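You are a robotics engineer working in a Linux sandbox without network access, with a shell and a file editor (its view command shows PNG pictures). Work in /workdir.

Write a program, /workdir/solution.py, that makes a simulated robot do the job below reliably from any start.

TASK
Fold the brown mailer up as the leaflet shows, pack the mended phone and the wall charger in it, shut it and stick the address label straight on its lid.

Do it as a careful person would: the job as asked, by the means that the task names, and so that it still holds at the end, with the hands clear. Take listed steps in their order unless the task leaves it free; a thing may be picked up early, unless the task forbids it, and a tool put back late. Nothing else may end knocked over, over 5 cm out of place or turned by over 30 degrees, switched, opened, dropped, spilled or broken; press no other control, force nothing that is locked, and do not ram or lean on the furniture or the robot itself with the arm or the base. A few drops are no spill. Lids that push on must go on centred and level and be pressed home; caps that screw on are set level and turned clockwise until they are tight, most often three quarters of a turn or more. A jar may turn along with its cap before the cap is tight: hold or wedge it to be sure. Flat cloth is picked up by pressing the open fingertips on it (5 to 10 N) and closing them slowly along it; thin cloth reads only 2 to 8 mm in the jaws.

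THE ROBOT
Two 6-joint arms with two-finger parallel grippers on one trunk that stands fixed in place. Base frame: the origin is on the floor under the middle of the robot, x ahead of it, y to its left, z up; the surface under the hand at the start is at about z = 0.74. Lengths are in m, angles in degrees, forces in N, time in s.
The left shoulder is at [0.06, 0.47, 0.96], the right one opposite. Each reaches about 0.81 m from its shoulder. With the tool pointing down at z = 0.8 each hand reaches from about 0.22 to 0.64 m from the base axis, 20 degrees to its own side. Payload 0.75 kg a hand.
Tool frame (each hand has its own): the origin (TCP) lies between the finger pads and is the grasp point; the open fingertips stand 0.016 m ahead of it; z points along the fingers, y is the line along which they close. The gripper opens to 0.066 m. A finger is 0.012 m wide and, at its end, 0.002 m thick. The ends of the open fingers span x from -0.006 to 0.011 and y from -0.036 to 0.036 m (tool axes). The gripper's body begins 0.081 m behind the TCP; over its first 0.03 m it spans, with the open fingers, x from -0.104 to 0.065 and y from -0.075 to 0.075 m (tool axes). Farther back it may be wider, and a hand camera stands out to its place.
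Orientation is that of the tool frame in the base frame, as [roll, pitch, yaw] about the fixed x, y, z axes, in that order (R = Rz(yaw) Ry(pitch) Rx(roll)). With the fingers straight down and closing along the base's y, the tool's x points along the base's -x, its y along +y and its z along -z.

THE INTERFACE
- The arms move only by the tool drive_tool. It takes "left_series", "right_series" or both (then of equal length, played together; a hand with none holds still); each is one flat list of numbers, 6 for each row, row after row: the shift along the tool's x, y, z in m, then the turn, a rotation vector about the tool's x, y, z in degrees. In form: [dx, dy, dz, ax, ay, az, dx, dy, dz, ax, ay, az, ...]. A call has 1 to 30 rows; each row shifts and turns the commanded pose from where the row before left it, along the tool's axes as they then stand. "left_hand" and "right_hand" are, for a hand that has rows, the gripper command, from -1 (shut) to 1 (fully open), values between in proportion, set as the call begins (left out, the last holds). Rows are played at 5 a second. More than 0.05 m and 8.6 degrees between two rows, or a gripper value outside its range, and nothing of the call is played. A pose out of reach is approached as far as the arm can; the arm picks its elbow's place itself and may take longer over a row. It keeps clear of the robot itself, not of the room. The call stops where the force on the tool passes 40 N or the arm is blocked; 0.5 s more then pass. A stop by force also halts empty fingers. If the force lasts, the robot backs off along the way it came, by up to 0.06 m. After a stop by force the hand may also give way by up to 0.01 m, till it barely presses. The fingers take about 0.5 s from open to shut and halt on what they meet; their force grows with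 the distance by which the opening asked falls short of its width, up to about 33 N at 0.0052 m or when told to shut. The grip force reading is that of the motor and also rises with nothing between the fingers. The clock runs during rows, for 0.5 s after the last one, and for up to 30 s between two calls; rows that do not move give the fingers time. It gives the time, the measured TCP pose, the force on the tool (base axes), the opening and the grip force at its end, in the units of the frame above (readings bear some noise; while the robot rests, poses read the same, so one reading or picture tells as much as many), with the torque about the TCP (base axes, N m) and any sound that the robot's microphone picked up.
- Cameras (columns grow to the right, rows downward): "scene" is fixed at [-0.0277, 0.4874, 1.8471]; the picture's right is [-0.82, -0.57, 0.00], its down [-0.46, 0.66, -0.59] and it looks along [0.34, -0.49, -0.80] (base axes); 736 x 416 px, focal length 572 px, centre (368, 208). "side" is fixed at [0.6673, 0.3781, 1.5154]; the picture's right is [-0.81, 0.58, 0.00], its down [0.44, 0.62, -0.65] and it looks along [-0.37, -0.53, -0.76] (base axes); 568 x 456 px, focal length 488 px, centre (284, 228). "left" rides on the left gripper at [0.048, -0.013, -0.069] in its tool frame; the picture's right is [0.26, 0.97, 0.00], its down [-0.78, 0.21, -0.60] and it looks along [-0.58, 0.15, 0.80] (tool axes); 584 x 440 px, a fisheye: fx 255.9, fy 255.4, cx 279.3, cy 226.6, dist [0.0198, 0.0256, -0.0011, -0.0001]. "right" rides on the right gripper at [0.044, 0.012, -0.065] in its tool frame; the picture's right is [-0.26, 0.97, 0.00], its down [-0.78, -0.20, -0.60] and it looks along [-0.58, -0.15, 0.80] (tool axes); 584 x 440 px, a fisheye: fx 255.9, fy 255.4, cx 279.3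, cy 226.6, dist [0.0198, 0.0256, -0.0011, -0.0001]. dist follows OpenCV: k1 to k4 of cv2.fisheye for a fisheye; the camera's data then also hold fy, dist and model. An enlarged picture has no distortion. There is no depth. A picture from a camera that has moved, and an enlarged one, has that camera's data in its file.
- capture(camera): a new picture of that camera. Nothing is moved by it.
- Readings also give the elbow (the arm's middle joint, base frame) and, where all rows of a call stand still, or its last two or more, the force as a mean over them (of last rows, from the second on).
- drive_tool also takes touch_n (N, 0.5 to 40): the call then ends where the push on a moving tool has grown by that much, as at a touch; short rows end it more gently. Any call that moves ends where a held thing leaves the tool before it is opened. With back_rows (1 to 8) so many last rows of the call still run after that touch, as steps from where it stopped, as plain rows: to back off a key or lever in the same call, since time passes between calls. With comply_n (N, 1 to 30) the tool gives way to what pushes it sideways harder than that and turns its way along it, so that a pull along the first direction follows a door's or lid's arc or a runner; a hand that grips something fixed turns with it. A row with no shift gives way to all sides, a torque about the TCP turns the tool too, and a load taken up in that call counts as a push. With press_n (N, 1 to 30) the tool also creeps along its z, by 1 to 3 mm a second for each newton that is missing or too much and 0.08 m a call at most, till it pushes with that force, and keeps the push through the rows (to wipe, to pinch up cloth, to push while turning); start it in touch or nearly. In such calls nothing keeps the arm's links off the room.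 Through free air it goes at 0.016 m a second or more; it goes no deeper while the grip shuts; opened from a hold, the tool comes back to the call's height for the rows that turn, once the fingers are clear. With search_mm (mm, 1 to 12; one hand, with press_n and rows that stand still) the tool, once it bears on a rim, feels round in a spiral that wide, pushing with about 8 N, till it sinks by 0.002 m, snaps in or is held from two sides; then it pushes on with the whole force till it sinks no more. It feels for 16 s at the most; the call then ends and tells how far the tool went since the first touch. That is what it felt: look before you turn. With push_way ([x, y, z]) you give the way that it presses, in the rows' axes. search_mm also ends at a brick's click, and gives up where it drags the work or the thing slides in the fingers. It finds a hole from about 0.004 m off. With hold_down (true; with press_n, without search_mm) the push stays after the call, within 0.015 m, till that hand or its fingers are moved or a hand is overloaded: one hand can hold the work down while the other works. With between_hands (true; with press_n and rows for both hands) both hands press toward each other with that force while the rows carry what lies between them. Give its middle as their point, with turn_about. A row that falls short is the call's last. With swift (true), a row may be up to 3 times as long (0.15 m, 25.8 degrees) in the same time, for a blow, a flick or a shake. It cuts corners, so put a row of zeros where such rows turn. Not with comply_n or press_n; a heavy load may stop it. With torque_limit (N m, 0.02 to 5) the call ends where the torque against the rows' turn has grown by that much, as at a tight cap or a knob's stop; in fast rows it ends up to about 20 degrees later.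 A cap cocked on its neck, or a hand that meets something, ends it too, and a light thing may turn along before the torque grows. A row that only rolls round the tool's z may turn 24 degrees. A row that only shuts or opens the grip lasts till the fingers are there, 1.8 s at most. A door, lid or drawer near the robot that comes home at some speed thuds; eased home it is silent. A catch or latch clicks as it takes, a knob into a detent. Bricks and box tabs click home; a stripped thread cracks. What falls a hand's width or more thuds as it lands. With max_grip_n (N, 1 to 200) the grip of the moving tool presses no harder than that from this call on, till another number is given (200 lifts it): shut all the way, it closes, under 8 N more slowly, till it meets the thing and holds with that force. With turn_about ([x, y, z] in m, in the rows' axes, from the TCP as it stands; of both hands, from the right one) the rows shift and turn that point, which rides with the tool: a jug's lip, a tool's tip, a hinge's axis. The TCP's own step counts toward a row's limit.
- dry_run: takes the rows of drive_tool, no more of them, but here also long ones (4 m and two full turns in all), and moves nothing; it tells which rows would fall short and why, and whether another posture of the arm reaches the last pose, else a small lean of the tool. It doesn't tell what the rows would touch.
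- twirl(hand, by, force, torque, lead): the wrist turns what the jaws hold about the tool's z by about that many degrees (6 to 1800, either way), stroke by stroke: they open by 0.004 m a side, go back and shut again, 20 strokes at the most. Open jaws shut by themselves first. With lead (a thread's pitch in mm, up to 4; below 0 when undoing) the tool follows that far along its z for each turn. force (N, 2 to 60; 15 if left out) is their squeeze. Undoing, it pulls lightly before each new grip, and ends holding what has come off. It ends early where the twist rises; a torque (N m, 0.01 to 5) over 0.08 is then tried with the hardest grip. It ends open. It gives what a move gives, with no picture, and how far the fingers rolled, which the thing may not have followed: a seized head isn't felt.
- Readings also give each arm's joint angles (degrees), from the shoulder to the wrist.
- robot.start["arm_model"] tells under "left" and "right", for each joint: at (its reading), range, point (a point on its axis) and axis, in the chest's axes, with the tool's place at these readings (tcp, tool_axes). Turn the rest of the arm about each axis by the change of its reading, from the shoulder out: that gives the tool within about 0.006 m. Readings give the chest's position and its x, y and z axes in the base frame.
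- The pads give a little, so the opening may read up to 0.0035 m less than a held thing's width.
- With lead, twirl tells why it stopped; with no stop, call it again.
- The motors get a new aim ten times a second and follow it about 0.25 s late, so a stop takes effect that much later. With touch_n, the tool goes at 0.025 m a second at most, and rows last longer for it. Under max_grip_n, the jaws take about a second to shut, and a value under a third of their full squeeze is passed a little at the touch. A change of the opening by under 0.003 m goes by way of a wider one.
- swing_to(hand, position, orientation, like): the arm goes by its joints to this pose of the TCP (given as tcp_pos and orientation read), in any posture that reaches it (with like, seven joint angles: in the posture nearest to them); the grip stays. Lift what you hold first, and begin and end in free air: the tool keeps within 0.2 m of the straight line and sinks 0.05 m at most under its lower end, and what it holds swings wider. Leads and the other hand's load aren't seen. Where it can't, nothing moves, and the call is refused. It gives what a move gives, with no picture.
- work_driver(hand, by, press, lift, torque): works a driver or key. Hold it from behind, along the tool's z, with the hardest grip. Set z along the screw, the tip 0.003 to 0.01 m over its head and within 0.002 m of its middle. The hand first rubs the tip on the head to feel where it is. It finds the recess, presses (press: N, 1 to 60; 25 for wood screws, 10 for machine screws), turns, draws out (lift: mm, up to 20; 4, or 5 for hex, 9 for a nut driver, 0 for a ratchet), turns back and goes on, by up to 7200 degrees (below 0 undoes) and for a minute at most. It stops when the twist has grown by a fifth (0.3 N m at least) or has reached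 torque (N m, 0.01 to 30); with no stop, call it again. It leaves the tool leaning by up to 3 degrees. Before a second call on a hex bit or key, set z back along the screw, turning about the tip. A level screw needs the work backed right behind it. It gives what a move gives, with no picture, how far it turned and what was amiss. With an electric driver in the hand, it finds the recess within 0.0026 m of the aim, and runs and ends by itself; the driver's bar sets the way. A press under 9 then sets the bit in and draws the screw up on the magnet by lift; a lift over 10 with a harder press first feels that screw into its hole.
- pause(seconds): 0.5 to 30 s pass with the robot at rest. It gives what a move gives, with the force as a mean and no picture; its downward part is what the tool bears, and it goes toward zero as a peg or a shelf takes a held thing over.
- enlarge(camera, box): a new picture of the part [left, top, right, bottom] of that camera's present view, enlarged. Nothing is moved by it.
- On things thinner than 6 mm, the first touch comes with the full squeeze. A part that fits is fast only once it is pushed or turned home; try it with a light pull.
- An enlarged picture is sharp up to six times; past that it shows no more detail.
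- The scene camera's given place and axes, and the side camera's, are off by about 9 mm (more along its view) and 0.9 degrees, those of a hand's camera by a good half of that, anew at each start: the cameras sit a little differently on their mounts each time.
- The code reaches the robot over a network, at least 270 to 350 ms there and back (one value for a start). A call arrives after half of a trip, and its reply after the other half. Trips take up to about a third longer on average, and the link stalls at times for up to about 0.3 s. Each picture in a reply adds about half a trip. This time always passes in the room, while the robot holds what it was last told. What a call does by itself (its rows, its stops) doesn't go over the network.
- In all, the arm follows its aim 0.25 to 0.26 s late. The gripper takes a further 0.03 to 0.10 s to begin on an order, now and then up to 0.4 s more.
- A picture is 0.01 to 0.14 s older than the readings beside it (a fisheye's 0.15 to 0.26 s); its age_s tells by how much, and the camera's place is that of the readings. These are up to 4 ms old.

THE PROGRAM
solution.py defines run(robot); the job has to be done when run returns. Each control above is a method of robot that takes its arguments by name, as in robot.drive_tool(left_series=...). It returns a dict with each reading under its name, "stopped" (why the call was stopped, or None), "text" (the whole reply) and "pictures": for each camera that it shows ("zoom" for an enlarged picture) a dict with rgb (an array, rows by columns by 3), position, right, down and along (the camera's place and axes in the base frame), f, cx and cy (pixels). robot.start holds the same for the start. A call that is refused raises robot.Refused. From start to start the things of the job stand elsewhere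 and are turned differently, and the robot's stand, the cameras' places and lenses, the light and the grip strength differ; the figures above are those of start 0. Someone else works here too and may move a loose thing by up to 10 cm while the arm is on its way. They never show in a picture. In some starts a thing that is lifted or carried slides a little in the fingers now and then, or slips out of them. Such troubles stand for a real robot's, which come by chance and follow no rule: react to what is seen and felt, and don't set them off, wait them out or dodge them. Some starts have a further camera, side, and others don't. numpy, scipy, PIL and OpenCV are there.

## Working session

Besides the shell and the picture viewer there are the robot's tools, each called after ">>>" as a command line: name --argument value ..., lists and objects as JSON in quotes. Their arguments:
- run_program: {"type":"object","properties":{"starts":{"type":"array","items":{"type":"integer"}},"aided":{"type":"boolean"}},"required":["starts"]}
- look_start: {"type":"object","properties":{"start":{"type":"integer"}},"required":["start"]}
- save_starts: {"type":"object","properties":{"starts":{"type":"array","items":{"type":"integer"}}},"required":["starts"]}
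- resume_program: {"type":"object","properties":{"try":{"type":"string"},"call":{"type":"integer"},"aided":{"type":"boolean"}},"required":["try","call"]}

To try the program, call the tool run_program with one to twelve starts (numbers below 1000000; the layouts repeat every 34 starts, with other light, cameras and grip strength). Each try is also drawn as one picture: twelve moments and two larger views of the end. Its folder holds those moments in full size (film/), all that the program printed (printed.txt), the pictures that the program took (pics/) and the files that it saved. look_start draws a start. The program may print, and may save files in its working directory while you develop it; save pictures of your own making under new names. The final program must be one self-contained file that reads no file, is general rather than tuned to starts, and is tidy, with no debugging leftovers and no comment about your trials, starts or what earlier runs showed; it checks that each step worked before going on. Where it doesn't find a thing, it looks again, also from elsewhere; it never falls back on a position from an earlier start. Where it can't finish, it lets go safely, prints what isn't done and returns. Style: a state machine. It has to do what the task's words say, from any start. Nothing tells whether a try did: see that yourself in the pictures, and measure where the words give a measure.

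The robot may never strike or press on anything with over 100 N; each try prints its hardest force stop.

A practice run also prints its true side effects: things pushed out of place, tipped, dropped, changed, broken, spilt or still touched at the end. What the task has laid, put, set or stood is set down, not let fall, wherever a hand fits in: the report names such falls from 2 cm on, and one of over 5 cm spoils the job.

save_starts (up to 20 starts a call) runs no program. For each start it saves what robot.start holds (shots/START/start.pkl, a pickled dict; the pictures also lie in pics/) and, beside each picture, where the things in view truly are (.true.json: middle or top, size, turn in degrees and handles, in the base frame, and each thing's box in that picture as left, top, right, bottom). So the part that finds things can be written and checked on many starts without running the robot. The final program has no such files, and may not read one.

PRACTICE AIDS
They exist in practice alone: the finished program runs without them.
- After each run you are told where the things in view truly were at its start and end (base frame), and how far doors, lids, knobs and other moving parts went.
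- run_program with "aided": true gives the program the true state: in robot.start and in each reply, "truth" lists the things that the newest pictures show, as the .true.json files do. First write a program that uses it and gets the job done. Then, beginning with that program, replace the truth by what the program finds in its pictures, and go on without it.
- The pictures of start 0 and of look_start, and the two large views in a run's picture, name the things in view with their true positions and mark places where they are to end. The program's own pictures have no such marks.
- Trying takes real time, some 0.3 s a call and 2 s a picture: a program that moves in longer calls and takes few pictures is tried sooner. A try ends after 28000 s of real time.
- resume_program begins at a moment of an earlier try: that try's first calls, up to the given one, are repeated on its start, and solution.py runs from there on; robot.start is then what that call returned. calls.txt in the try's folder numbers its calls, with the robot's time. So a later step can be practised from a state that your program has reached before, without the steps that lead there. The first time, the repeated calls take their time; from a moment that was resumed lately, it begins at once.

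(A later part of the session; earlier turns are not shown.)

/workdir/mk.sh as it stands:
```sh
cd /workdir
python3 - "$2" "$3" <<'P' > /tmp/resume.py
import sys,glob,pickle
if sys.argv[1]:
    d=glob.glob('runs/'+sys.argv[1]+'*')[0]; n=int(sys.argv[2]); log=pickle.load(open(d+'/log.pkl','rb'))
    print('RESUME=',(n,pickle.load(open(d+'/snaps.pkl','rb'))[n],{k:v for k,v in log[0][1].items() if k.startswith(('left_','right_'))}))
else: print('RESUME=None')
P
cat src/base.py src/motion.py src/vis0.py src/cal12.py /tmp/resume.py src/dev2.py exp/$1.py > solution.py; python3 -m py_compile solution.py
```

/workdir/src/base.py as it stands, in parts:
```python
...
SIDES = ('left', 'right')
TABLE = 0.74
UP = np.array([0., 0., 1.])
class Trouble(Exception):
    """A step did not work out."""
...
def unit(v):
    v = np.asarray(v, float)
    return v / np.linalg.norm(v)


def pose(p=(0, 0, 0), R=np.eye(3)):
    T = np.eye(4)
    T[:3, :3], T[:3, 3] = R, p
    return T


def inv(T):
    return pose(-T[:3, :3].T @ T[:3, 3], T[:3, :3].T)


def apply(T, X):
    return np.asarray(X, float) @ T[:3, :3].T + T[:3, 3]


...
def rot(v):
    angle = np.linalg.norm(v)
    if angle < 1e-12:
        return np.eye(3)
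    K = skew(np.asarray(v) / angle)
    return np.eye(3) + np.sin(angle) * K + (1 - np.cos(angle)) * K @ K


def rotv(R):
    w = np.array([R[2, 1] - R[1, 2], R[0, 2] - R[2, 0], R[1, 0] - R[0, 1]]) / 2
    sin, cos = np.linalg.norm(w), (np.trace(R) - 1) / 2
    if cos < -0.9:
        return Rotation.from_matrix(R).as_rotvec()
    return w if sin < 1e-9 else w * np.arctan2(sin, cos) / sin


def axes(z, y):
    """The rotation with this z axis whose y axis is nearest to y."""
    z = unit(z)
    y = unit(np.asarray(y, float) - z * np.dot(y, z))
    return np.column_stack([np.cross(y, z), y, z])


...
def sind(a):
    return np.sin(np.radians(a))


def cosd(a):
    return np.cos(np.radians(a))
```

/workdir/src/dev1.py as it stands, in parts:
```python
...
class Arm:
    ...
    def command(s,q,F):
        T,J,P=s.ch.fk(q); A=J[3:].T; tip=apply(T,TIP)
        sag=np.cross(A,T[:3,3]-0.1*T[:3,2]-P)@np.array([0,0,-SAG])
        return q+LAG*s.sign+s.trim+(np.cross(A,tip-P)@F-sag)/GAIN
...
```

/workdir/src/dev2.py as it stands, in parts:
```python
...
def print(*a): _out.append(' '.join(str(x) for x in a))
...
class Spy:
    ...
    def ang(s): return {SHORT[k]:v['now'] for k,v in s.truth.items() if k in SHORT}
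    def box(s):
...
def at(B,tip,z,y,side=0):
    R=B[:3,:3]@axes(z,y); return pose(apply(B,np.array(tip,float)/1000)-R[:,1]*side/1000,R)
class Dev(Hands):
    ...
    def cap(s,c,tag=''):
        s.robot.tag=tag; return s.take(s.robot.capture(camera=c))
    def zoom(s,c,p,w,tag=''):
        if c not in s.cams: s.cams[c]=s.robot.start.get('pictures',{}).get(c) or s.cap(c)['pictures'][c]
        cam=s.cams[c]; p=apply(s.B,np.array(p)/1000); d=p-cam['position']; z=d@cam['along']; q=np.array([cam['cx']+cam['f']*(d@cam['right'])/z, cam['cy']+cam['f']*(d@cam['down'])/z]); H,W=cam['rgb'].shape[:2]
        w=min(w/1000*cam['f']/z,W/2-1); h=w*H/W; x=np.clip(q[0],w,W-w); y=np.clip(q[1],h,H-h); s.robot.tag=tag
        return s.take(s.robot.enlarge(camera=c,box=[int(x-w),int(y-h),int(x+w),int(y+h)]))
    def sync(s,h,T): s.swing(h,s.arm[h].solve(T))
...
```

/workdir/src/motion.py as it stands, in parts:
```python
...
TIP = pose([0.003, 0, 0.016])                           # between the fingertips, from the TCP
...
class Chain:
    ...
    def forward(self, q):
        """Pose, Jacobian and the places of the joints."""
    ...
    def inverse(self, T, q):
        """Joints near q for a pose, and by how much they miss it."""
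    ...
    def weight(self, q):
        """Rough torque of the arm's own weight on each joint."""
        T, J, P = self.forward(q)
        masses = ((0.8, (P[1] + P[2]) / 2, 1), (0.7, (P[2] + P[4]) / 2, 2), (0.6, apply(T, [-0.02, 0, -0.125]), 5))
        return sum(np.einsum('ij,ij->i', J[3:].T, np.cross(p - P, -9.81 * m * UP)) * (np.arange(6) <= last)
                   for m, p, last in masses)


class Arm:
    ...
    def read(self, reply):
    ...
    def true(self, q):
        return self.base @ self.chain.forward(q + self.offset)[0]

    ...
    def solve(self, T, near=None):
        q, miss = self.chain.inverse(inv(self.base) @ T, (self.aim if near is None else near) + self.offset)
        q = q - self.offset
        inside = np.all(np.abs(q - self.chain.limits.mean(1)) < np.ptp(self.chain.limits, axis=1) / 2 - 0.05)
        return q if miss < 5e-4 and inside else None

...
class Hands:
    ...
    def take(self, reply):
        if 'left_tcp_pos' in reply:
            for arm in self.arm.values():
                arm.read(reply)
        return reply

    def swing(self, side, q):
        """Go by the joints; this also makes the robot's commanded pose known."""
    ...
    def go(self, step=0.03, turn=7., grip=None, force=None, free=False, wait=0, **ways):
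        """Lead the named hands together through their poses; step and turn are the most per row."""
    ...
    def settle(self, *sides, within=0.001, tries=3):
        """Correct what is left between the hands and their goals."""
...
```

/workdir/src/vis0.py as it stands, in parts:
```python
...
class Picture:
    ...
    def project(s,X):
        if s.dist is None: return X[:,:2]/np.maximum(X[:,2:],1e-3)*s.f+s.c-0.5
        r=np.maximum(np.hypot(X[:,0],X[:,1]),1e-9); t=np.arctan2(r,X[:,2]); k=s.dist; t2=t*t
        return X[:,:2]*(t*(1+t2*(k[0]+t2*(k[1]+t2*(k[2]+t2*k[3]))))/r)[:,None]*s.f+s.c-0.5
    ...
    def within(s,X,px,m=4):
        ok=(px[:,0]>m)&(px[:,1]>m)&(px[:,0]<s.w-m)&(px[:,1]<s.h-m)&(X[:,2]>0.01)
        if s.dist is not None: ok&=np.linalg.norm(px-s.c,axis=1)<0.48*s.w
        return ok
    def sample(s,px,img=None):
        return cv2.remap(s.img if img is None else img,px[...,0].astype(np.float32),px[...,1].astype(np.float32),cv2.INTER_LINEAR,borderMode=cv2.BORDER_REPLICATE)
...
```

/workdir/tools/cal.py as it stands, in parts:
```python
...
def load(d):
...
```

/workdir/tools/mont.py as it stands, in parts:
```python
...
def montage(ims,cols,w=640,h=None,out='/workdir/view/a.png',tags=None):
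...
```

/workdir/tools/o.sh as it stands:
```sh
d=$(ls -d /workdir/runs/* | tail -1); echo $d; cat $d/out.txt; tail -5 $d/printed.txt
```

```bash
cd /workdir; sh tools/o.sh
```

```text
/workdir/runs/013_start12
#54 rest r 216.5,-0.4,39.1 e(1.5,-0.4,-0.9) g0.1/26 box(1,-0,0,t0) innerR=92 topR=4
#55 wait r 217.3,-1.1,39.5 e(2.3,-1.1,-0.5) g0.1/26 box(2,-0,0,t0) innerR=92 topR=4
#56 wait r 217.5,-1.0,39.6 e(2.5,-1.0,-0.4) g0.1/26 box(2,-0,0,t0) innerR=92 topR=4
#58 flat r 114.7,3.5,9.5 e(-3.3,3.5,3.5) g0.1/26 box(2,-0,-0,t0) innerR=154 topR=17
#60   rest r 215.1,1.3,39.8 e(0.1,1.3,-0.2) g0.1/26 box(2,-0,-0,t0) innerR=92 topR=6
#61 wait r 215.3,-0.2,39.4 e(0.3,-0.2,-0.6) g0.1/26 box(2,-0,-0,t0) innerR=92 topR=6
#63 flat r 131.5,1.8,7.6 e(-3.5,1.8,2.6) g0.1/26 box(2,-1,0,t0) innerR=154 topR=15
#65   rest r 214.7,2.4,39.7 e(-0.3,2.4,-0.3) g0.1/26 box(2,-1,0,t0) innerR=93 topR=6
#66 wait r 215.3,0.7,38.8 e(0.3,0.7,-1.2) g0.1/26 box(2,-1,0,t0) innerR=93 topR=6
#68 flat r 132.9,2.3,8.0 e(-2.1,2.3,3.0) g0.1/25 box(2,-1,0,t0) innerR=155 topR=13
#69 held r 132.9,2.3,7.5 e(-2.1,2.3,2.5) g0.1/26 box(2,-1,0,t0) innerR=155 topR=14
#71   rest r 216.4,1.2,38.2 e(1.4,1.2,-1.8) g0.1/25 box(2,-1,0,t0) innerR=93 topR=6
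#72 wait r 216.7,-0.3,37.5 e(1.7,-0.3,-2.5) g0.1/26 box(2,-1,0,t0) innerR=93 topR=6
```

```bash
cd /workdir
cat > tools/ortho.py <<'E'
import sys; sys.path.insert(0,'/workdir/tools'); from mont import *
import json
for f in ('base','vis0'): exec(open(f'/workdir/src/{f}.py').read())
def things(k):
    o={}
    for f in glob.glob(f'/workdir/shots/{k}/pics/*.true.json'):
        for t in json.load(open(f))['things']: o[t['name']]=t
    return o
if __name__=='__main__':
  ims=[]
  S=2.6
  X,Y=np.meshgrid(np.arange(.85,.08,-S/1000),np.arange(.5,-.55,-S/1000),indexing='ij'); P=np.stack([X,Y,X*0+.74],-1).reshape(-1,3)
  ks=eval(sys.argv[1])
  for k in ks:
    st=pickle.load(open(f'/workdir/shots/{k}/start.pkl','rb')); acc=[]
    for c,p in st['pictures'].items():
        pic=Picture(p); C=apply(inv(pic.T),P); px=pic.project(C); im=pic.sample(px.reshape(*X.shape,2)); ok=pic.within(C,px).reshape(X.shape)
        acc.append(im*ok[...,None]*(1 if c in('scene','side') else 0.35))
    acc=np.array(acc); j=acc.max(-1).argmax(0); im=np.take_along_axis(acc,j[None,...,None],0)[0].astype(np.uint8).copy()
    f=lambda x,y:(int((.5-y)*1000/S),int((.85-x)*1000/S))
    for x in (.2,.4,.6): cv2.line(im,f(x,.5),f(x,-.55),(255,255,0),1)
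    cv2.line(im,f(.85,0),f(.08,0),(255,255,0),1)
    for n,t in things(k).items():
        if n in('mended phone','wall charger','label feeder'):
            R=rot([0,0,np.radians(t['yaw'])]); c=np.array(t['centre'])+np.array([[a*t['size'][0]/2,b*t['size'][1]/2,0] for a,b in((1,1),(1,-1),(-1,-1),(-1,1))])@R.T
            cv2.polylines(im,[np.array([f(*q[:2]) for q in c])],True,(255,0,0),1)
    ims.append(im)
  montage(ims,5,ims[0].shape[1],tags=list(ks))
E
python3 tools/ortho.py 'range(20)'
```

```text
(no output)
```

View /workdir/view/a.png

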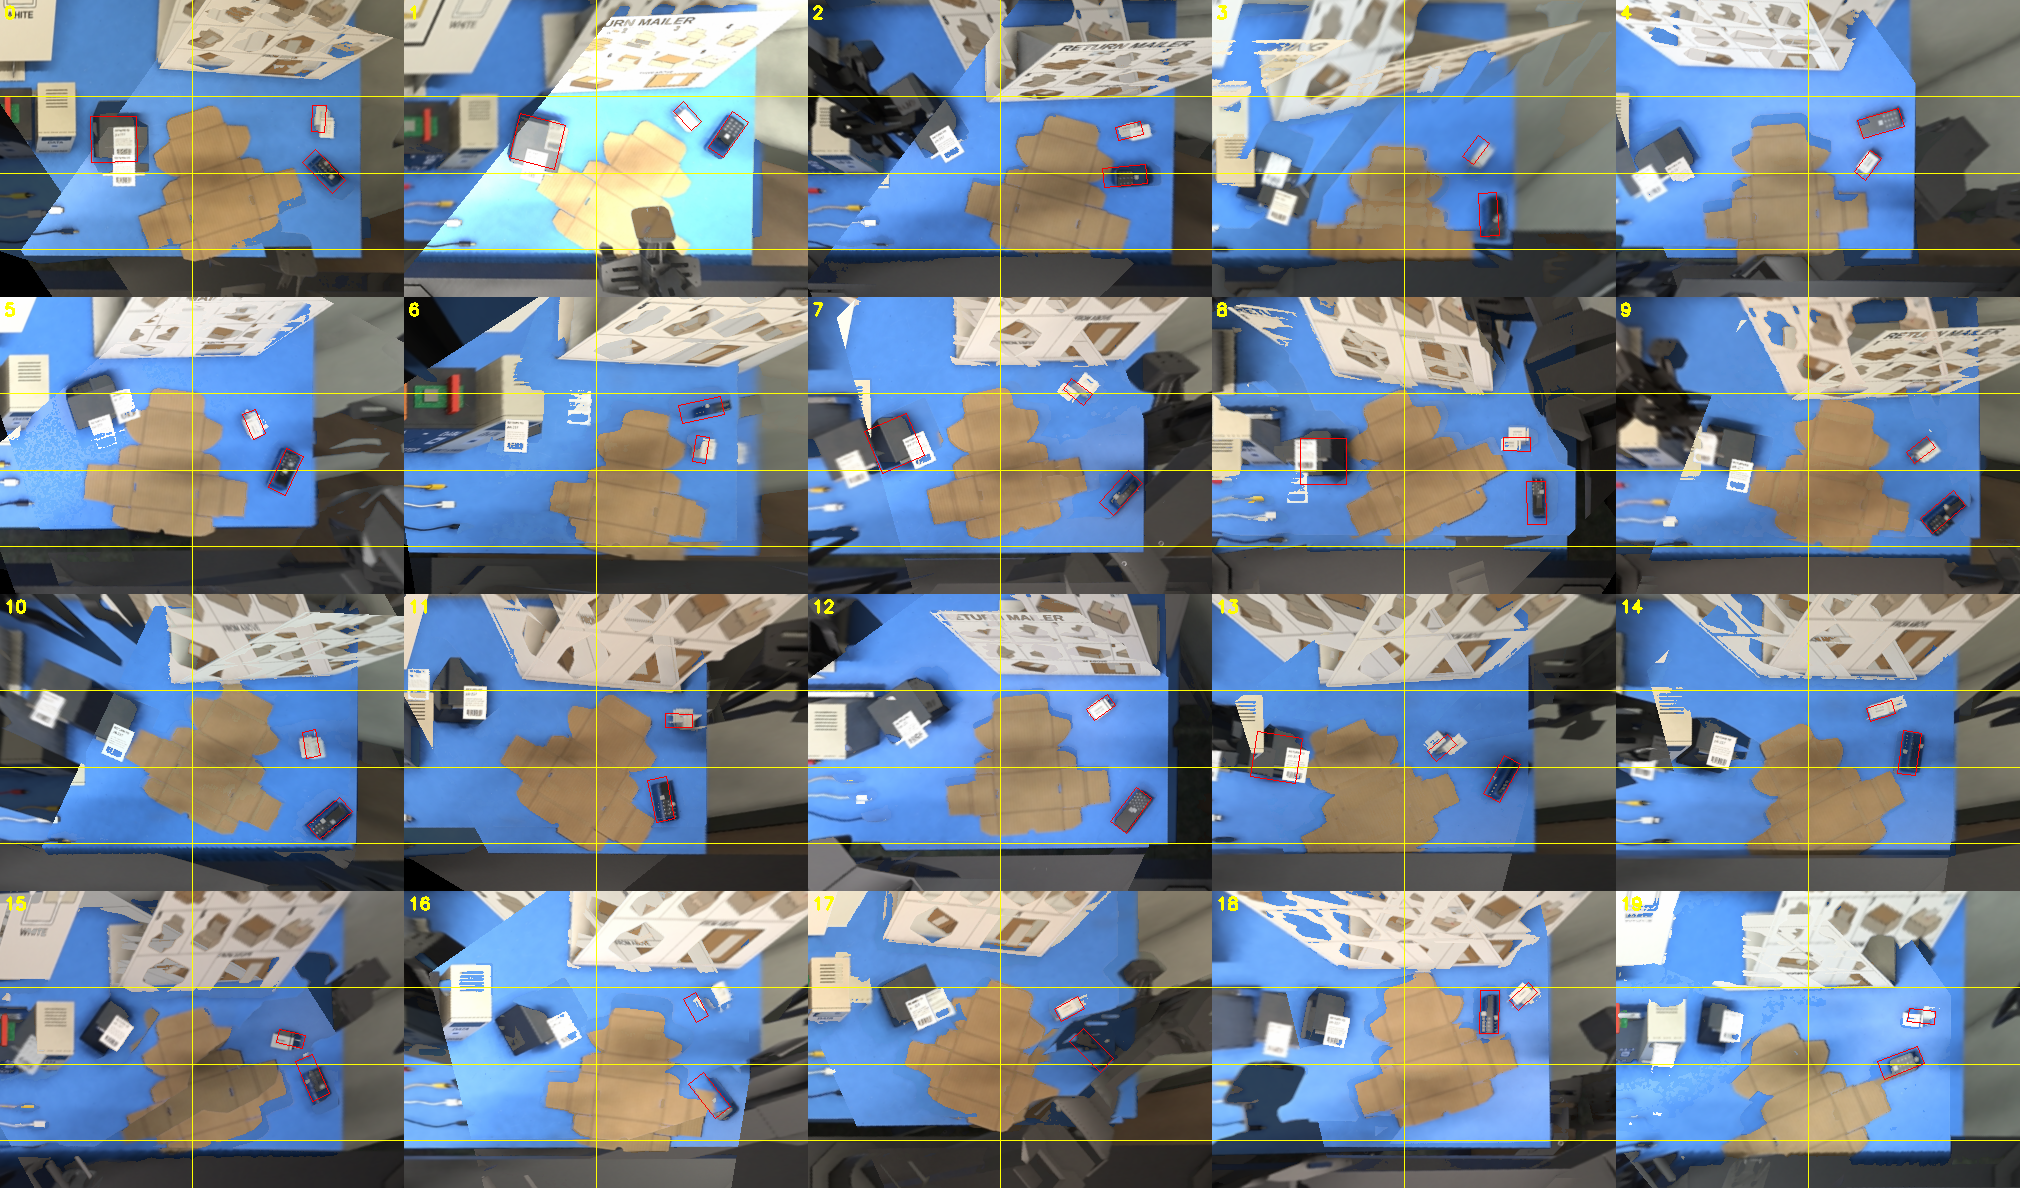

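```bash
cd /workdir; cat > exp/e10.py <<'E'
import re
def main(g,robot):
    W=pose([0,0,.74],rot([0,0,-np.pi/2]))
    def dry(h,Ts):
        A=g.arm[h].command; rows=[]
        for T in Ts:
            q=g.arm[h].solve(T); C=(g.arm[h].chain.forward(q)[0] if q is not None else T)@inv(TIP); D=inv(A)@C; rows+=D[:3,3].tolist()+np.degrees(rotv(D[:3,:3])).tolist(); A=C
        return robot.dry_run(**{h+'_series':rows})['text']
    for a in g.arm.values(): a.offset=np.zeros(6); a.base=np.eye(4)
    g.sync('left',at(W,[-250,350,200],[.3,0,-1],[-1,0,0])); g.sync('right',at(W,[100,350,120],[-.3,0,-1],[-1,1,0]))
    def probe(h,f,lo,hi):
        for _ in range(6):
            m=(lo+hi)/2; t=dry(h,[f(hi),f(m)])
            if 'short' in t: lo=m; why=t
            else: hi=m
        return round(hi,0),re.findall(r'row \d: ([^;]*)',why)[:1] if 'why' in dir() else ''
    print(dry('right',[at(W,[50,300,2],[0,0,-1],[0,1,0]),at(W,[50,100,2],[0,0,-1],[0,1,0])]))
    for gap in (.066,.04):
      g.go(grip={'right':gap},wait=2)
      for name,z,y,u,zz in (('v t8',[0,sind(8),-1],[0,1,0],70,0),('v t8 lean',[-.4,sind(8),-1],[0,1,0],70,0),('v t20',[0,sind(20),-1],[0,1,0],70,0),('yaw30',[-.1,.1,-1],[-.5,.87,0],70,0),('u camfront',[-.15,0,-1],[1,0,0],150,0),('u camback',[-.15,0,-1],[-1,0,0],150,0),('v t8 z20',[0,sind(8),-1],[0,1,0],70,20),('v t8 z50',[0,sind(8),-1],[0,1,0],70,50))[:8 if gap>.05 else 2]:
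        print(gap,name,probe('right',lambda x:at(W,[u,x,zz],z,y,-gap*500),130,330))
    g.go(grip={'right':0,'left':0},wait=2)
    for yl,yr,t in (([0,1,0],[0,1,0],10),([0,-1,0],[0,1,0],10),([0,1,0],[0,-1,0],10),([0,1,0],[0,-1,0],25),([-1,0,0],[-1,0,0],10),([-1,0,0],[-1,0,0],25)):
        try:
            g.sync('right',at(W,[250,330,150],[-sind(t),0,-cosd(t)],yr)); g.sync('left',at(W,[-80,330,100],[sind(t),0,-cosd(t)],yl))
            print(yl,yr,t,probe('right',lambda u:at(W,[u-80,330,100],[-sind(t),0,-cosd(t)],yr),0,300),np.degrees(g.arm['left'].q).round(),np.degrees(g.arm['right'].q).round())
        except Exception as e: print(yl,yr,t,repr(e)[:100])
E
sh mk.sh e10
```

```text
(no output)
```

>>> run_program --starts '[12]' --aided true

```text
start 12: the program ran to its end; ended at 52 s after 99 calls; force stops 0; side effects: none; picture: runs/014_start12/film.png
truly, at the start (base frame, m): brown mailer middle [0.332, -0.066, 0.741], turned -85.0 degrees; mended phone middle [0.288, -0.341, 0.748], turned -37.0 degrees; brown mailer inside top [0.336, -0.066, 0.743], turned -85.0 degrees; wall charger middle [0.555, -0.262, 0.749], turned -54.0 degrees; address label middle [0.515, 0.187, 0.815], turned -56.0 degrees; brown mailer left outer wall middle [0.321, 0.051, 0.741], turned to -0.0 degrees (shut 90.0, open 0.0); brown mailer left wall top middle [0.318, 0.084, 0.741], turned to -0.0 degrees (shut 90.0, open 0.0); brown mailer left back ear middle [0.401, 0.048, 0.741], turned to 0.0 degrees (shut 90.0, open 0.0); brown mailer left inner wall middle [0.315, 0.116, 0.741], turned to -0.0 degrees (shut 90.0, open 0.0); brown mailer left front ear middle [0.243, 0.034, 0.741], turned to -0.0 degrees (shut 90.0, open 0.0); brown mailer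 left lid wing middle [0.483, 0.046, 0.741], turned to 0.0 degrees (shut 90.0, open 0.0); brown mailer back wall middle [0.412, -0.059, 0.741], turned to -0.0 degrees (shut 90.0, open 0.0); brown mailer front wall middle [0.251, -0.073, 0.741], turned to 0.0 degrees (shut 90.0, open 0.0); brown mailer right inner wall middle [0.348, -0.248, 0.741], turned to -0.0 degrees (shut 90.0, open 0.0); brown mailer right wall top middle [0.345, -0.217, 0.741], turned to -0.0 degrees (shut 90.0, open 0.0); brown mailer right outer wall middle [0.342, -0.184, 0.741], turned to -0.0 degrees (shut 90.0, open 0.0)
truly, at the end (base frame, m): brown mailer middle [0.332, -0.066, 0.741], turned -85.0 degrees; mended phone middle [0.288, -0.341, 0.748], turned -37.0 degrees; brown mailer inside top [0.336, -0.066, 0.743], turned -85.0 degrees; wall charger middle [0.555, -0.262, 0.749], turned -54.0 degrees; address label middle [0.515, 0.187, 0.815], turned -56.0 degrees; brown mailer left wall top middle [0.318, 0.084, 0.741], turned to -0.0 degrees (shut 90.0, open 0.0); brown mailer left inner wall middle [0.315, 0.116, 0.741], turned to -0.0 degrees (shut 90.0, open 0.0); brown mailer left outer wall middle [0.321, 0.051, 0.741], turned to -0.0 degrees (shut 90.0, open 0.0); brown mailer left back ear middle [0.401, 0.048, 0.741], turned to 0.0 degrees (shut 90.0, open 0.0); brown mailer left front ear middle [0.243, 0.034, 0.741], turned to -0.0 degrees (shut 90.0, open 0.0); brown mailer right inner wall middle [0.348, -0.248, 0.741], turned to -0.0 degrees (shut 90.0, open 0.0); brown mailer right wall top middle [0.345, -0.217, 0.741], turned to -0.0 degrees (shut 90.0, open 0.0); brown mailer right outer wall middle [0.342, -0.184, 0.741], turned to -0.0 degrees (shut 90.0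, open 0.0); brown mailer left lid wing middle [0.483, 0.046, 0.741], turned to 0.0 degrees (shut 90.0, open 0.0); brown mailer back wall middle [0.412, -0.059, 0.741], turned to -0.0 degrees (shut 90.0, open 0.0); brown mailer right front ear middle [0.262, -0.18, 0.741], turned to -0.0 degrees (shut 90.0, open 0.0)
truly, parts that move: brown mailer left outer wall turns from 90 (shut) to 0 (open) degrees: -0 at the start, -0 to -0 on the way, -0 at the end; brown mailer left wall top turns from 90 (shut) to 0 (open) degrees: -0 at the start, -0 to -0 on the way, -0 at the end; brown mailer left back ear turns from 90 (shut) to 0 (open) degrees: 0 at the start, 0 to 0 on the way, 0 at the end; brown mailer left inner wall turns from 90 (shut) to 0 (open) degrees: -0 at the start, -0 to -0 on the way, -0 at the end; brown mailer left front ear turns from 90 (shut) to 0 (open) degrees: -0 at the start, -0 to -0 on the way, -0 at the end; brown mailer left lid wing turns from 90 (shut) to 0 (open) degrees: 0 at the start, 0 to 0 on the way, 0 at the end; brown mailer back wall turns from 90 (shut) to 0 (open) degrees: -0 at the start, -0 to -0 on the way, -0 at the end; brown mailer front wall turns from 90 (shut) to 0 (open) degrees: 0 at the start, 0 to 0 on the way, 0 at the end
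```

```bash
cd /workdir; sh tools/o.sh
```

```text
/workdir/runs/014_start12
right hand would fall short: row 2 (row 2: the arm would meet the robot's body; short by 0.153 m and 0.0 degrees; no clear posture reaches the last pose from here)
0.066 v t8 (233.0, ["the arm would meet the robot's body"])
0.066 v t8 lean (233.0, ["the arm would meet the robot's body"])
0.066 v t20 (268.0, ['joint 6 at its end (1 is at the shoulder)'])
0.066 yaw30 (230.0, ["the arm would meet the robot's body"])
0.066 u camfront (330, ['joint 6 at its end (1 is at the shoulder)'])
0.066 u camback (233.0, ["the arm would meet the robot's body"])
0.066 v t8 z20 (214.0, ["the arm would meet the robot's body"])
0.066 v t8 z50 (205.0, ["the arm would meet the robot's body"])
0.04 v t8 (246.0, ["the arm would meet the robot's body"])
0.04 v t8 lean (246.0, ["the arm would meet the robot's body"])
[0, 1, 0] [0, 1, 0] 10 (108.0, ['the arm would meet the other arm']) [ 53.  26.  94.   7.  53. -41.] [ 34.   2. 119.  10.  53. 118.]
[0, -1, 0] [0, 1, 0] 10 TypeError("unsupported operand type(s) for -: 'NoneType' and 'float'")
[0, 1, 0] [0, -1, 0] 10 TypeError("unsupported operand type(s) for -: 'NoneType' and 'float'")
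[0, 1, 0] [0, -1, 0] 25 (28.0, ['the arm would meet the other arm']) [ 48.  23. 105.  27.  37. -62.] [ 26.   0. 126.  31.  48. -83.]
[-1, 0, 0] [-1, 0, 0] 10 (28.0, ['the arm would meet the other arm']) [52. 26. 95.  8. 52. 47.] [ 33.   2. 119.  10.  54.  27.]
[-1, 0, 0] [-1, 0, 0] 25 (5.0, '') [ 48.  23. 105.  28.  37.  27.] [ 26.   0. 125.  31.  48.   6.]
```

```bash
cd /workdir
cat > src/prim0.py <<'E'

SIGN={'left':-1,'right':1}; OTHER={'left':'right','right':'left'}
def P(g,side,tip,lean=(0,0),spin=-90,finger=None,gap=0,low=False):
    """Box-frame pose written for the right hand, mirrored for the left. lean: where the hand is from the tip; spin: camera side."""
    m=np.array([SIGN[side],1,1]); z=-unit([np.tan(np.radians(lean[0])),np.tan(np.radians(lean[1])),1])*m
    x=np.array([cosd(spin),sind(spin),0])*m; R=axes(z,np.cross([0,0,-1],x)); p=np.array(tip,float)*m/1000
    if finger is not None: p=p-R[:,1]*np.sign(R[:,1]@(np.array([*finger,0])*m))*gap/2000
    if low: p[2]+=0.005*abs(R[2,0])+0.002*abs(R[2,1])
    return g.B@pose(p,R)
def up(T,d): return pose([0,0,d/1000])@T
def travel(g,height=110,**ways):
    """Up, across, down."""
    out={}
    for s,T in ways.items():
        A=g.arm[s].goal; z=max(TABLE+height/1000,A[2,3],T[2,3]); qa=g.arm[s].aim
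        if A[2,3]<z-.005: g.go(**{s:up(A,(z-A[2,3])*1000)},step=.04)
        top=up(T,(z-T[2,3])*1000); q=best(g,s,top)
        g.swing(s,q); out[s]=T
    g.go(**out,free=True,step=.035)
def best(g,s,T):
    c=[g.arm[s].solve(T,np.radians([45,15,110,a,50,b])) for a,b in ((0,0),(30,-120),(30,120),(70,-60),(-30,0))]; c=[q for q in c if q is not None]
    if not c: raise Trouble(f'no IK {s} {T[:3,3]}')
    return min(c,key=lambda q:abs(q[3])+.3*abs(q[5]))
def press(g,force=14,**spots):
    travel(g,**{s:up(T,16) for s,T in spots.items()})
    g.go(**{s:[up(T,6),up(T,2),up(T,-1.5)] for s,T in spots.items()},step=.005)
    g.go(force={s:[0,0,-force] for s in spots},wait=1)
def let_go(g,*ss):
    for s in ss: g.arm[s].trim*=0
    here={s:pose(g.arm[s].T[:3,3],g.arm[s].goal[:3,:3]) for s in ss}
    g.go(**here,force={s:[0,0,0] for s in ss},step=.05)
    g.go(**{s:[up(T,5),up(T,25)] for s,T in here.items()},step=.01)
def look(g):
    g.cap('side' if 'side' in g.cams else 'scene'); g.B=g.robot.box(); return g.robot.ang()
def drag(g,x,y,yaw,spots=((115,20),(115,20))):
    N=6
    press(g,N,**{s:P(g,s,[*p,2.6],(20,-10),-90,low=True) for s,p in zip(SIDES,spots)}); g.st('pressed')
    D=pose([x,y,TABLE],rot([0,0,np.radians(yaw)]))@inv(g.B)
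    T={s:pose(apply(D,g.arm[s].goal[:3,3]),g.arm[s].goal[:3,:3]) for s in SIDES}
    F={s:unit(T[s][:3,3]-g.arm[s].goal[:3,3])*.25*N-N*UP for s in SIDES}
    g.go(force=F); g.go(**T,step=.012); g.B=D@g.B; g.st('dragged')
    for i in range(2): g.settle(*SIDES,within=.005,tries=1); g.st('settled')
    let_go(g,*SIDES); look(g); print('box',g.B[:2,3],np.degrees(np.arctan2(g.B[1,0],g.B[0,0])))
E
sed -i 's#src/dev2.py exp#src/dev2.py src/prim0.py exp#' mk.sh
cat > exp/f1.py <<'E'
def main(g,robot):
    rng=np.random.default_rng(1)
    for s in SIDES: g.swing(s,best(g,s,P(g,s,[150,20,130],(20,-10))))
    for k in range(4):
        g.go(**{s:P(g,s,np.array([150,40,110])+rng.uniform(-40,40,3),(20+rng.uniform(-10,10),-10+rng.uniform(-10,10)),-90+rng.uniform(-10,10)) for s in SIDES},free=True,grip={'left':0,'right':0})
    drag(g,.335,-.01,-90)
    press(g,left=P(g,'left',[50,-15,2.6],(25,-10),low=True)); g.st('hold')
    s='right'; S={s:-1}; r=176
    H=lambda u,w,gap,dz=0,low=False: P(g,s,[u,51.5+r*cosd(w),r*sind(w)+dz],(10,-18),-90,(1,0),gap,low)
    g.go(grip={s:.066}); travel(g,right=H(79,0,66,16,True)); g.st('above',[s],S)
    g.go(right=H(79,0,66,6,True),step=.005); g.settle(s,within=.002,tries=1); g.go(right=H(79,0,66,-2,True),step=.003); g.st('down',[s],S)
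    g.go(grip={s:.040},wait=2); g.st('closed',[s],S)
    for w in (3,8,15,30,50,70,85):
        g.go(right=[H(65,x,40,1.5) for x in np.linspace(max(2,w-15),w,4)] if w>15 else H(65,w,40,1.5),step=.008); g.st('carry %d'%w,[s],S)
    g.cap('right','carry'); g.zoom('side',[0,100,50],250,'carry')
    g.go(grip={s:.066},wait=2); g.st('released',[s],S); g.zoom('side',[0,100,50],250,'rel'); g.st('')
E
sh mk.sh f1
```

```text
(no output)
```

>>> run_program --starts '[12]' --aided true

```text
start 12: the program ran to its end; ended at 58 s after 40 calls; force stops 0; side effects: rp mailer is still touched; picture: runs/015_start12/film.png
truly, at the start (base frame, m): brown mailer middle [0.332, -0.066, 0.741], turned -85.0 degrees; mended phone middle [0.288, -0.341, 0.748], turned -37.0 degrees; brown mailer inside top [0.336, -0.066, 0.743], turned -85.0 degrees; wall charger middle [0.555, -0.262, 0.749], turned -54.0 degrees; address label middle [0.515, 0.187, 0.815], turned -56.0 degrees; brown mailer left outer wall middle [0.321, 0.051, 0.741], turned to -0.0 degrees (shut 90.0, open 0.0); brown mailer left wall top middle [0.318, 0.084, 0.741], turned to -0.0 degrees (shut 90.0, open 0.0); brown mailer left back ear middle [0.401, 0.048, 0.741], turned to 0.0 degrees (shut 90.0, open 0.0); brown mailer left inner wall middle [0.315, 0.116, 0.741], turned to -0.0 degrees (shut 90.0, open 0.0); brown mailer left front ear middle [0.243, 0.034, 0.741], turned to -0.0 degrees (shut 90.0, open 0.0); brown mailer left lid wing middle [0.483, 0.046, 0.741], turned to 0.0 degrees (shut 90.0, open 0.0); brown mailer back wall middle [0.412, -0.059, 0.741], turned to -0.0 degrees (shut 90.0, open 0.0); brown mailer front wall middle [0.251, -0.073, 0.741], turned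 to 0.0 degrees (shut 90.0, open 0.0); brown mailer right inner wall middle [0.348, -0.248, 0.741], turned to -0.0 degrees (shut 90.0, open 0.0); brown mailer right wall top middle [0.345, -0.217, 0.741], turned to -0.0 degrees (shut 90.0, open 0.0); brown mailer right outer wall middle [0.342, -0.184, 0.741], turned to -0.0 degrees (shut 90.0, open 0.0)
truly, at the end (base frame, m): brown mailer middle [0.337, -0.013, 0.741], turned -88.0 degrees; mended phone middle [0.288, -0.341, 0.748], turned -37.0 degrees; brown mailer inside top [0.341, -0.012, 0.743], turned -88.0 degrees; wall charger middle [0.555, -0.262, 0.749], turned -54.0 degrees; address label middle [0.515, 0.187, 0.815], turned -56.0 degrees; brown mailer left outer wall middle [0.332, 0.105, 0.742], turned to 0.1 degrees (shut 90.0, open 0.0); brown mailer left front ear middle [0.253, 0.091, 0.742], turned to 0.1 degrees (shut 90.0, open 0.0); brown mailer front wall middle [0.256, -0.016, 0.742], turned to 0.2 degrees (shut 90.0, open 0.0); brown mailer left wall top middle [0.33, 0.138, 0.742], turned to 0.2 degrees (shut 90.0, open 0.0); brown mailer left back ear middle [0.412, 0.098, 0.742], turned to 0.1 degrees (shut 90.0, open 0.0); brown mailer back wall middle [0.418, -0.009, 0.742], turned to 0.1 degrees (shut 90.0, open 0.0); brown mailer left inner wall middle [0.329, 0.17, 0.742], turned to -0.0 degrees (shut 90.0, open 0.0); brown mailer right outer wall middle [0.342, -0.131, 0.742], turned to 0.2 degrees (shut 90.0, open 0.0); brown mailer right front ear middle [0.262, -0.123, 0.742], turned to 0.0 degrees (shut 90.0, open 0.0); brown mailer left lid wing middle [0.493, 0.093, 0.742], turned to 0.0 degrees (shut 90.0, open 0.0); brown mailer lid middle [0.497, -0.006, 0.742], turned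 to 0.0 degrees (shut 90.0, open 0.0)
truly, parts that move: brown mailer left outer wall turns from 90 (shut) to 0 (open) degrees: -0 at the start, -0 to 0.1 on the way, 0.1 at the end; brown mailer left wall top turns from 90 (shut) to 0 (open) degrees: -0 at the start, -0 to 0.2 on the way, 0.2 at the end; brown mailer left back ear turns from 90 (shut) to 0 (open) degrees: 0 at the start, 0 to 0.1 on the way, 0.1 at the end; brown mailer left inner wall turns from 90 (shut) to 0 (open) degrees: -0 at the start, -0 to -0 on the way, -0 at the end; brown mailer left front ear turns from 90 (shut) to 0 (open) degrees: -0 at the start, -0 to 0.1 on the way, 0.1 at the end; brown mailer left lid wing turns from 90 (shut) to 0 (open) degrees: 0 at the start, 0 to 0 on the way, 0 at the end; brown mailer back wall turns from 90 (shut) to 0 (open) degrees: -0 at the start, -0 to 0.1 on the way, 0.1 at the end; brown mailer front wall turns from 90 (shut) to 0 (open) degrees: 0 at the start, 0 to 0.2 on the way, 0.2 at the end
```

```bash
cd /workdir; sh tools/o.sh; python3 tools/mont.py - : 2 560
```

```text
/workdir/runs/015_start12
#11 pressed l -115.4,19.7,2.5 e(-0.4,-0.3,-0.1) g0.0/26 r 115.5,17.9,2.1 e(0.5,-2.1,-0.6) g0.2/25 box(0,0,0,t0) 
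#13 dragged l -115.1,17.7,3.0 e(-0.1,-2.3,0.4) g0.0/25 r 115.7,21.5,2.2 e(0.7,1.5,-0.4) g0.2/26 box(4,1,2,t0) 
#13 settled l -115.1,17.7,3.0 e(-0.1,-2.3,0.4) g0.0/25 r 115.7,21.5,2.2 e(0.7,1.5,-0.4) g0.2/26 box(4,1,2,t0) 
#13 settled l -115.1,17.7,3.0 e(-0.1,-2.3,0.4) g0.0/25 r 115.7,21.5,2.2 e(0.7,1.5,-0.4) g0.2/26 box(4,1,2,t0) 
box [ 0.3364 -0.0134] -88.39773638216715
#21 hold l -48.3,-14.5,2.6 e(1.7,0.5,-0.2) g0.0/26 r 111.6,18.8,28.2 e(-1.3,1.8,0.9) g0.2/26 box(-0,-0,0,t0) 
#25 above r 81.5,224.9,14.3 e(2.5,-2.6,-3.5) g66.0/0 box(-0,-0,0,t0) 
#28 down r 77.8,229.3,1.6 e(-1.1,1.9,1.7) g65.9/0 box(-0,-0,0,t0) 
#29 closed r 67.6,232.0,3.7 e(1.4,5.2,1.8) g40.1/0 box(-1,0,1,t0) 
#30 carry 3 r 67.3,227.2,2.8 e(2.2,-0.1,-7.9) g40.1/0 box(-1,0,1,t0) 
#31 carry 8 r 64.4,223.9,16.7 e(-0.6,-1.9,-9.3) g40.1/0 box(-1,0,1,t0) 
#32 carry 15 r 64.2,219.7,38.1 e(-0.8,-1.8,-8.9) g40.1/0 box(-1,0,1,t0) 
#33 carry 30 r 64.3,203.4,82.1 e(-0.7,-0.5,-7.4) g40.1/0 box(-1,0,1,t0) 
#34 carry 50 r 62.8,164.5,132.0 e(-2.3,-0.1,-4.3) g40.1/0 box(-1,0,1,t0) 
#35 carry 70 r 62.4,111.8,162.7 e(-2.7,0.1,-4.2) g40.1/0 box(-1,0,1,t0) 
#36 carry 85 r 61.8,67.5,175.3 e(-3.3,0.7,-1.5) g40.1/0 box(-1,0,1,t0) 
#39 released r 75.4,67.7,173.3 e(-2.6,0.1,-1.4) g66.3/0 box(-1,0,1,t0) 
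#40  l -48.4,-14.4,2.6 e(1.6,0.6,-0.2) g0.0/26 r 42.6,66.0,178.4 e(-2.6,0.2,-1.6) g66.3/0 box(-1,0,1,t0) 
4
```

```bash
cd /workdir; cat > exp/e11.py <<'E'
def main(g,robot):
    rng=np.random.default_rng(3); g.B=pose([.33,0,.74],rot([0,0,-np.pi/2])); rec={s:[] for s in SIDES}
    for a in g.arm.values(): a.offset=np.zeros(6); a.base=np.eye(4)
    def rnd(s):
        while 1:
            T=P(g,s,[rng.uniform(90,230),rng.uniform(-50,210),rng.uniform(130,180)],(rng.uniform(5,50),rng.uniform(-30,5)),-90+rng.uniform(-40,40)); q=g.arm[s].solve(T)
            if q is not None and q[2]>.5 and q[4]>.35: return T
    for s in SIDES: g.swing(s,best(g,s,P(g,s,[150,20,150],(20,-10))))
    for k in range(12):
        for j in range(5):
            if j==0: T={s:rnd(s) for s in SIDES}; step=.04
            elif j<4: T={s:g.arm[s].true(g.arm[s].aim+np.radians(rng.uniform(.3,1.6,6))*rng.choice([-1,1],6)) for s in SIDES}; step=rng.choice([.004,.01,.04])
            if j<4: g.go(**T,step=step,free=True)
            elif k%3==0: g.take(robot.pause(seconds=3))
            else: continue
            for s in SIDES:
                a=g.arm[s]; qc=a.chain.inverse(a.command@TIP,a.q)[0]; rec[s].append((k,j,step,a.q.copy(),qc,a.aim.copy(),a.way.copy(),a.chain.weight(a.q)))
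    pickle.dump(rec,open('rec.pkl','wb'))
E
sh mk.sh e11
```

```text
(no output)
```

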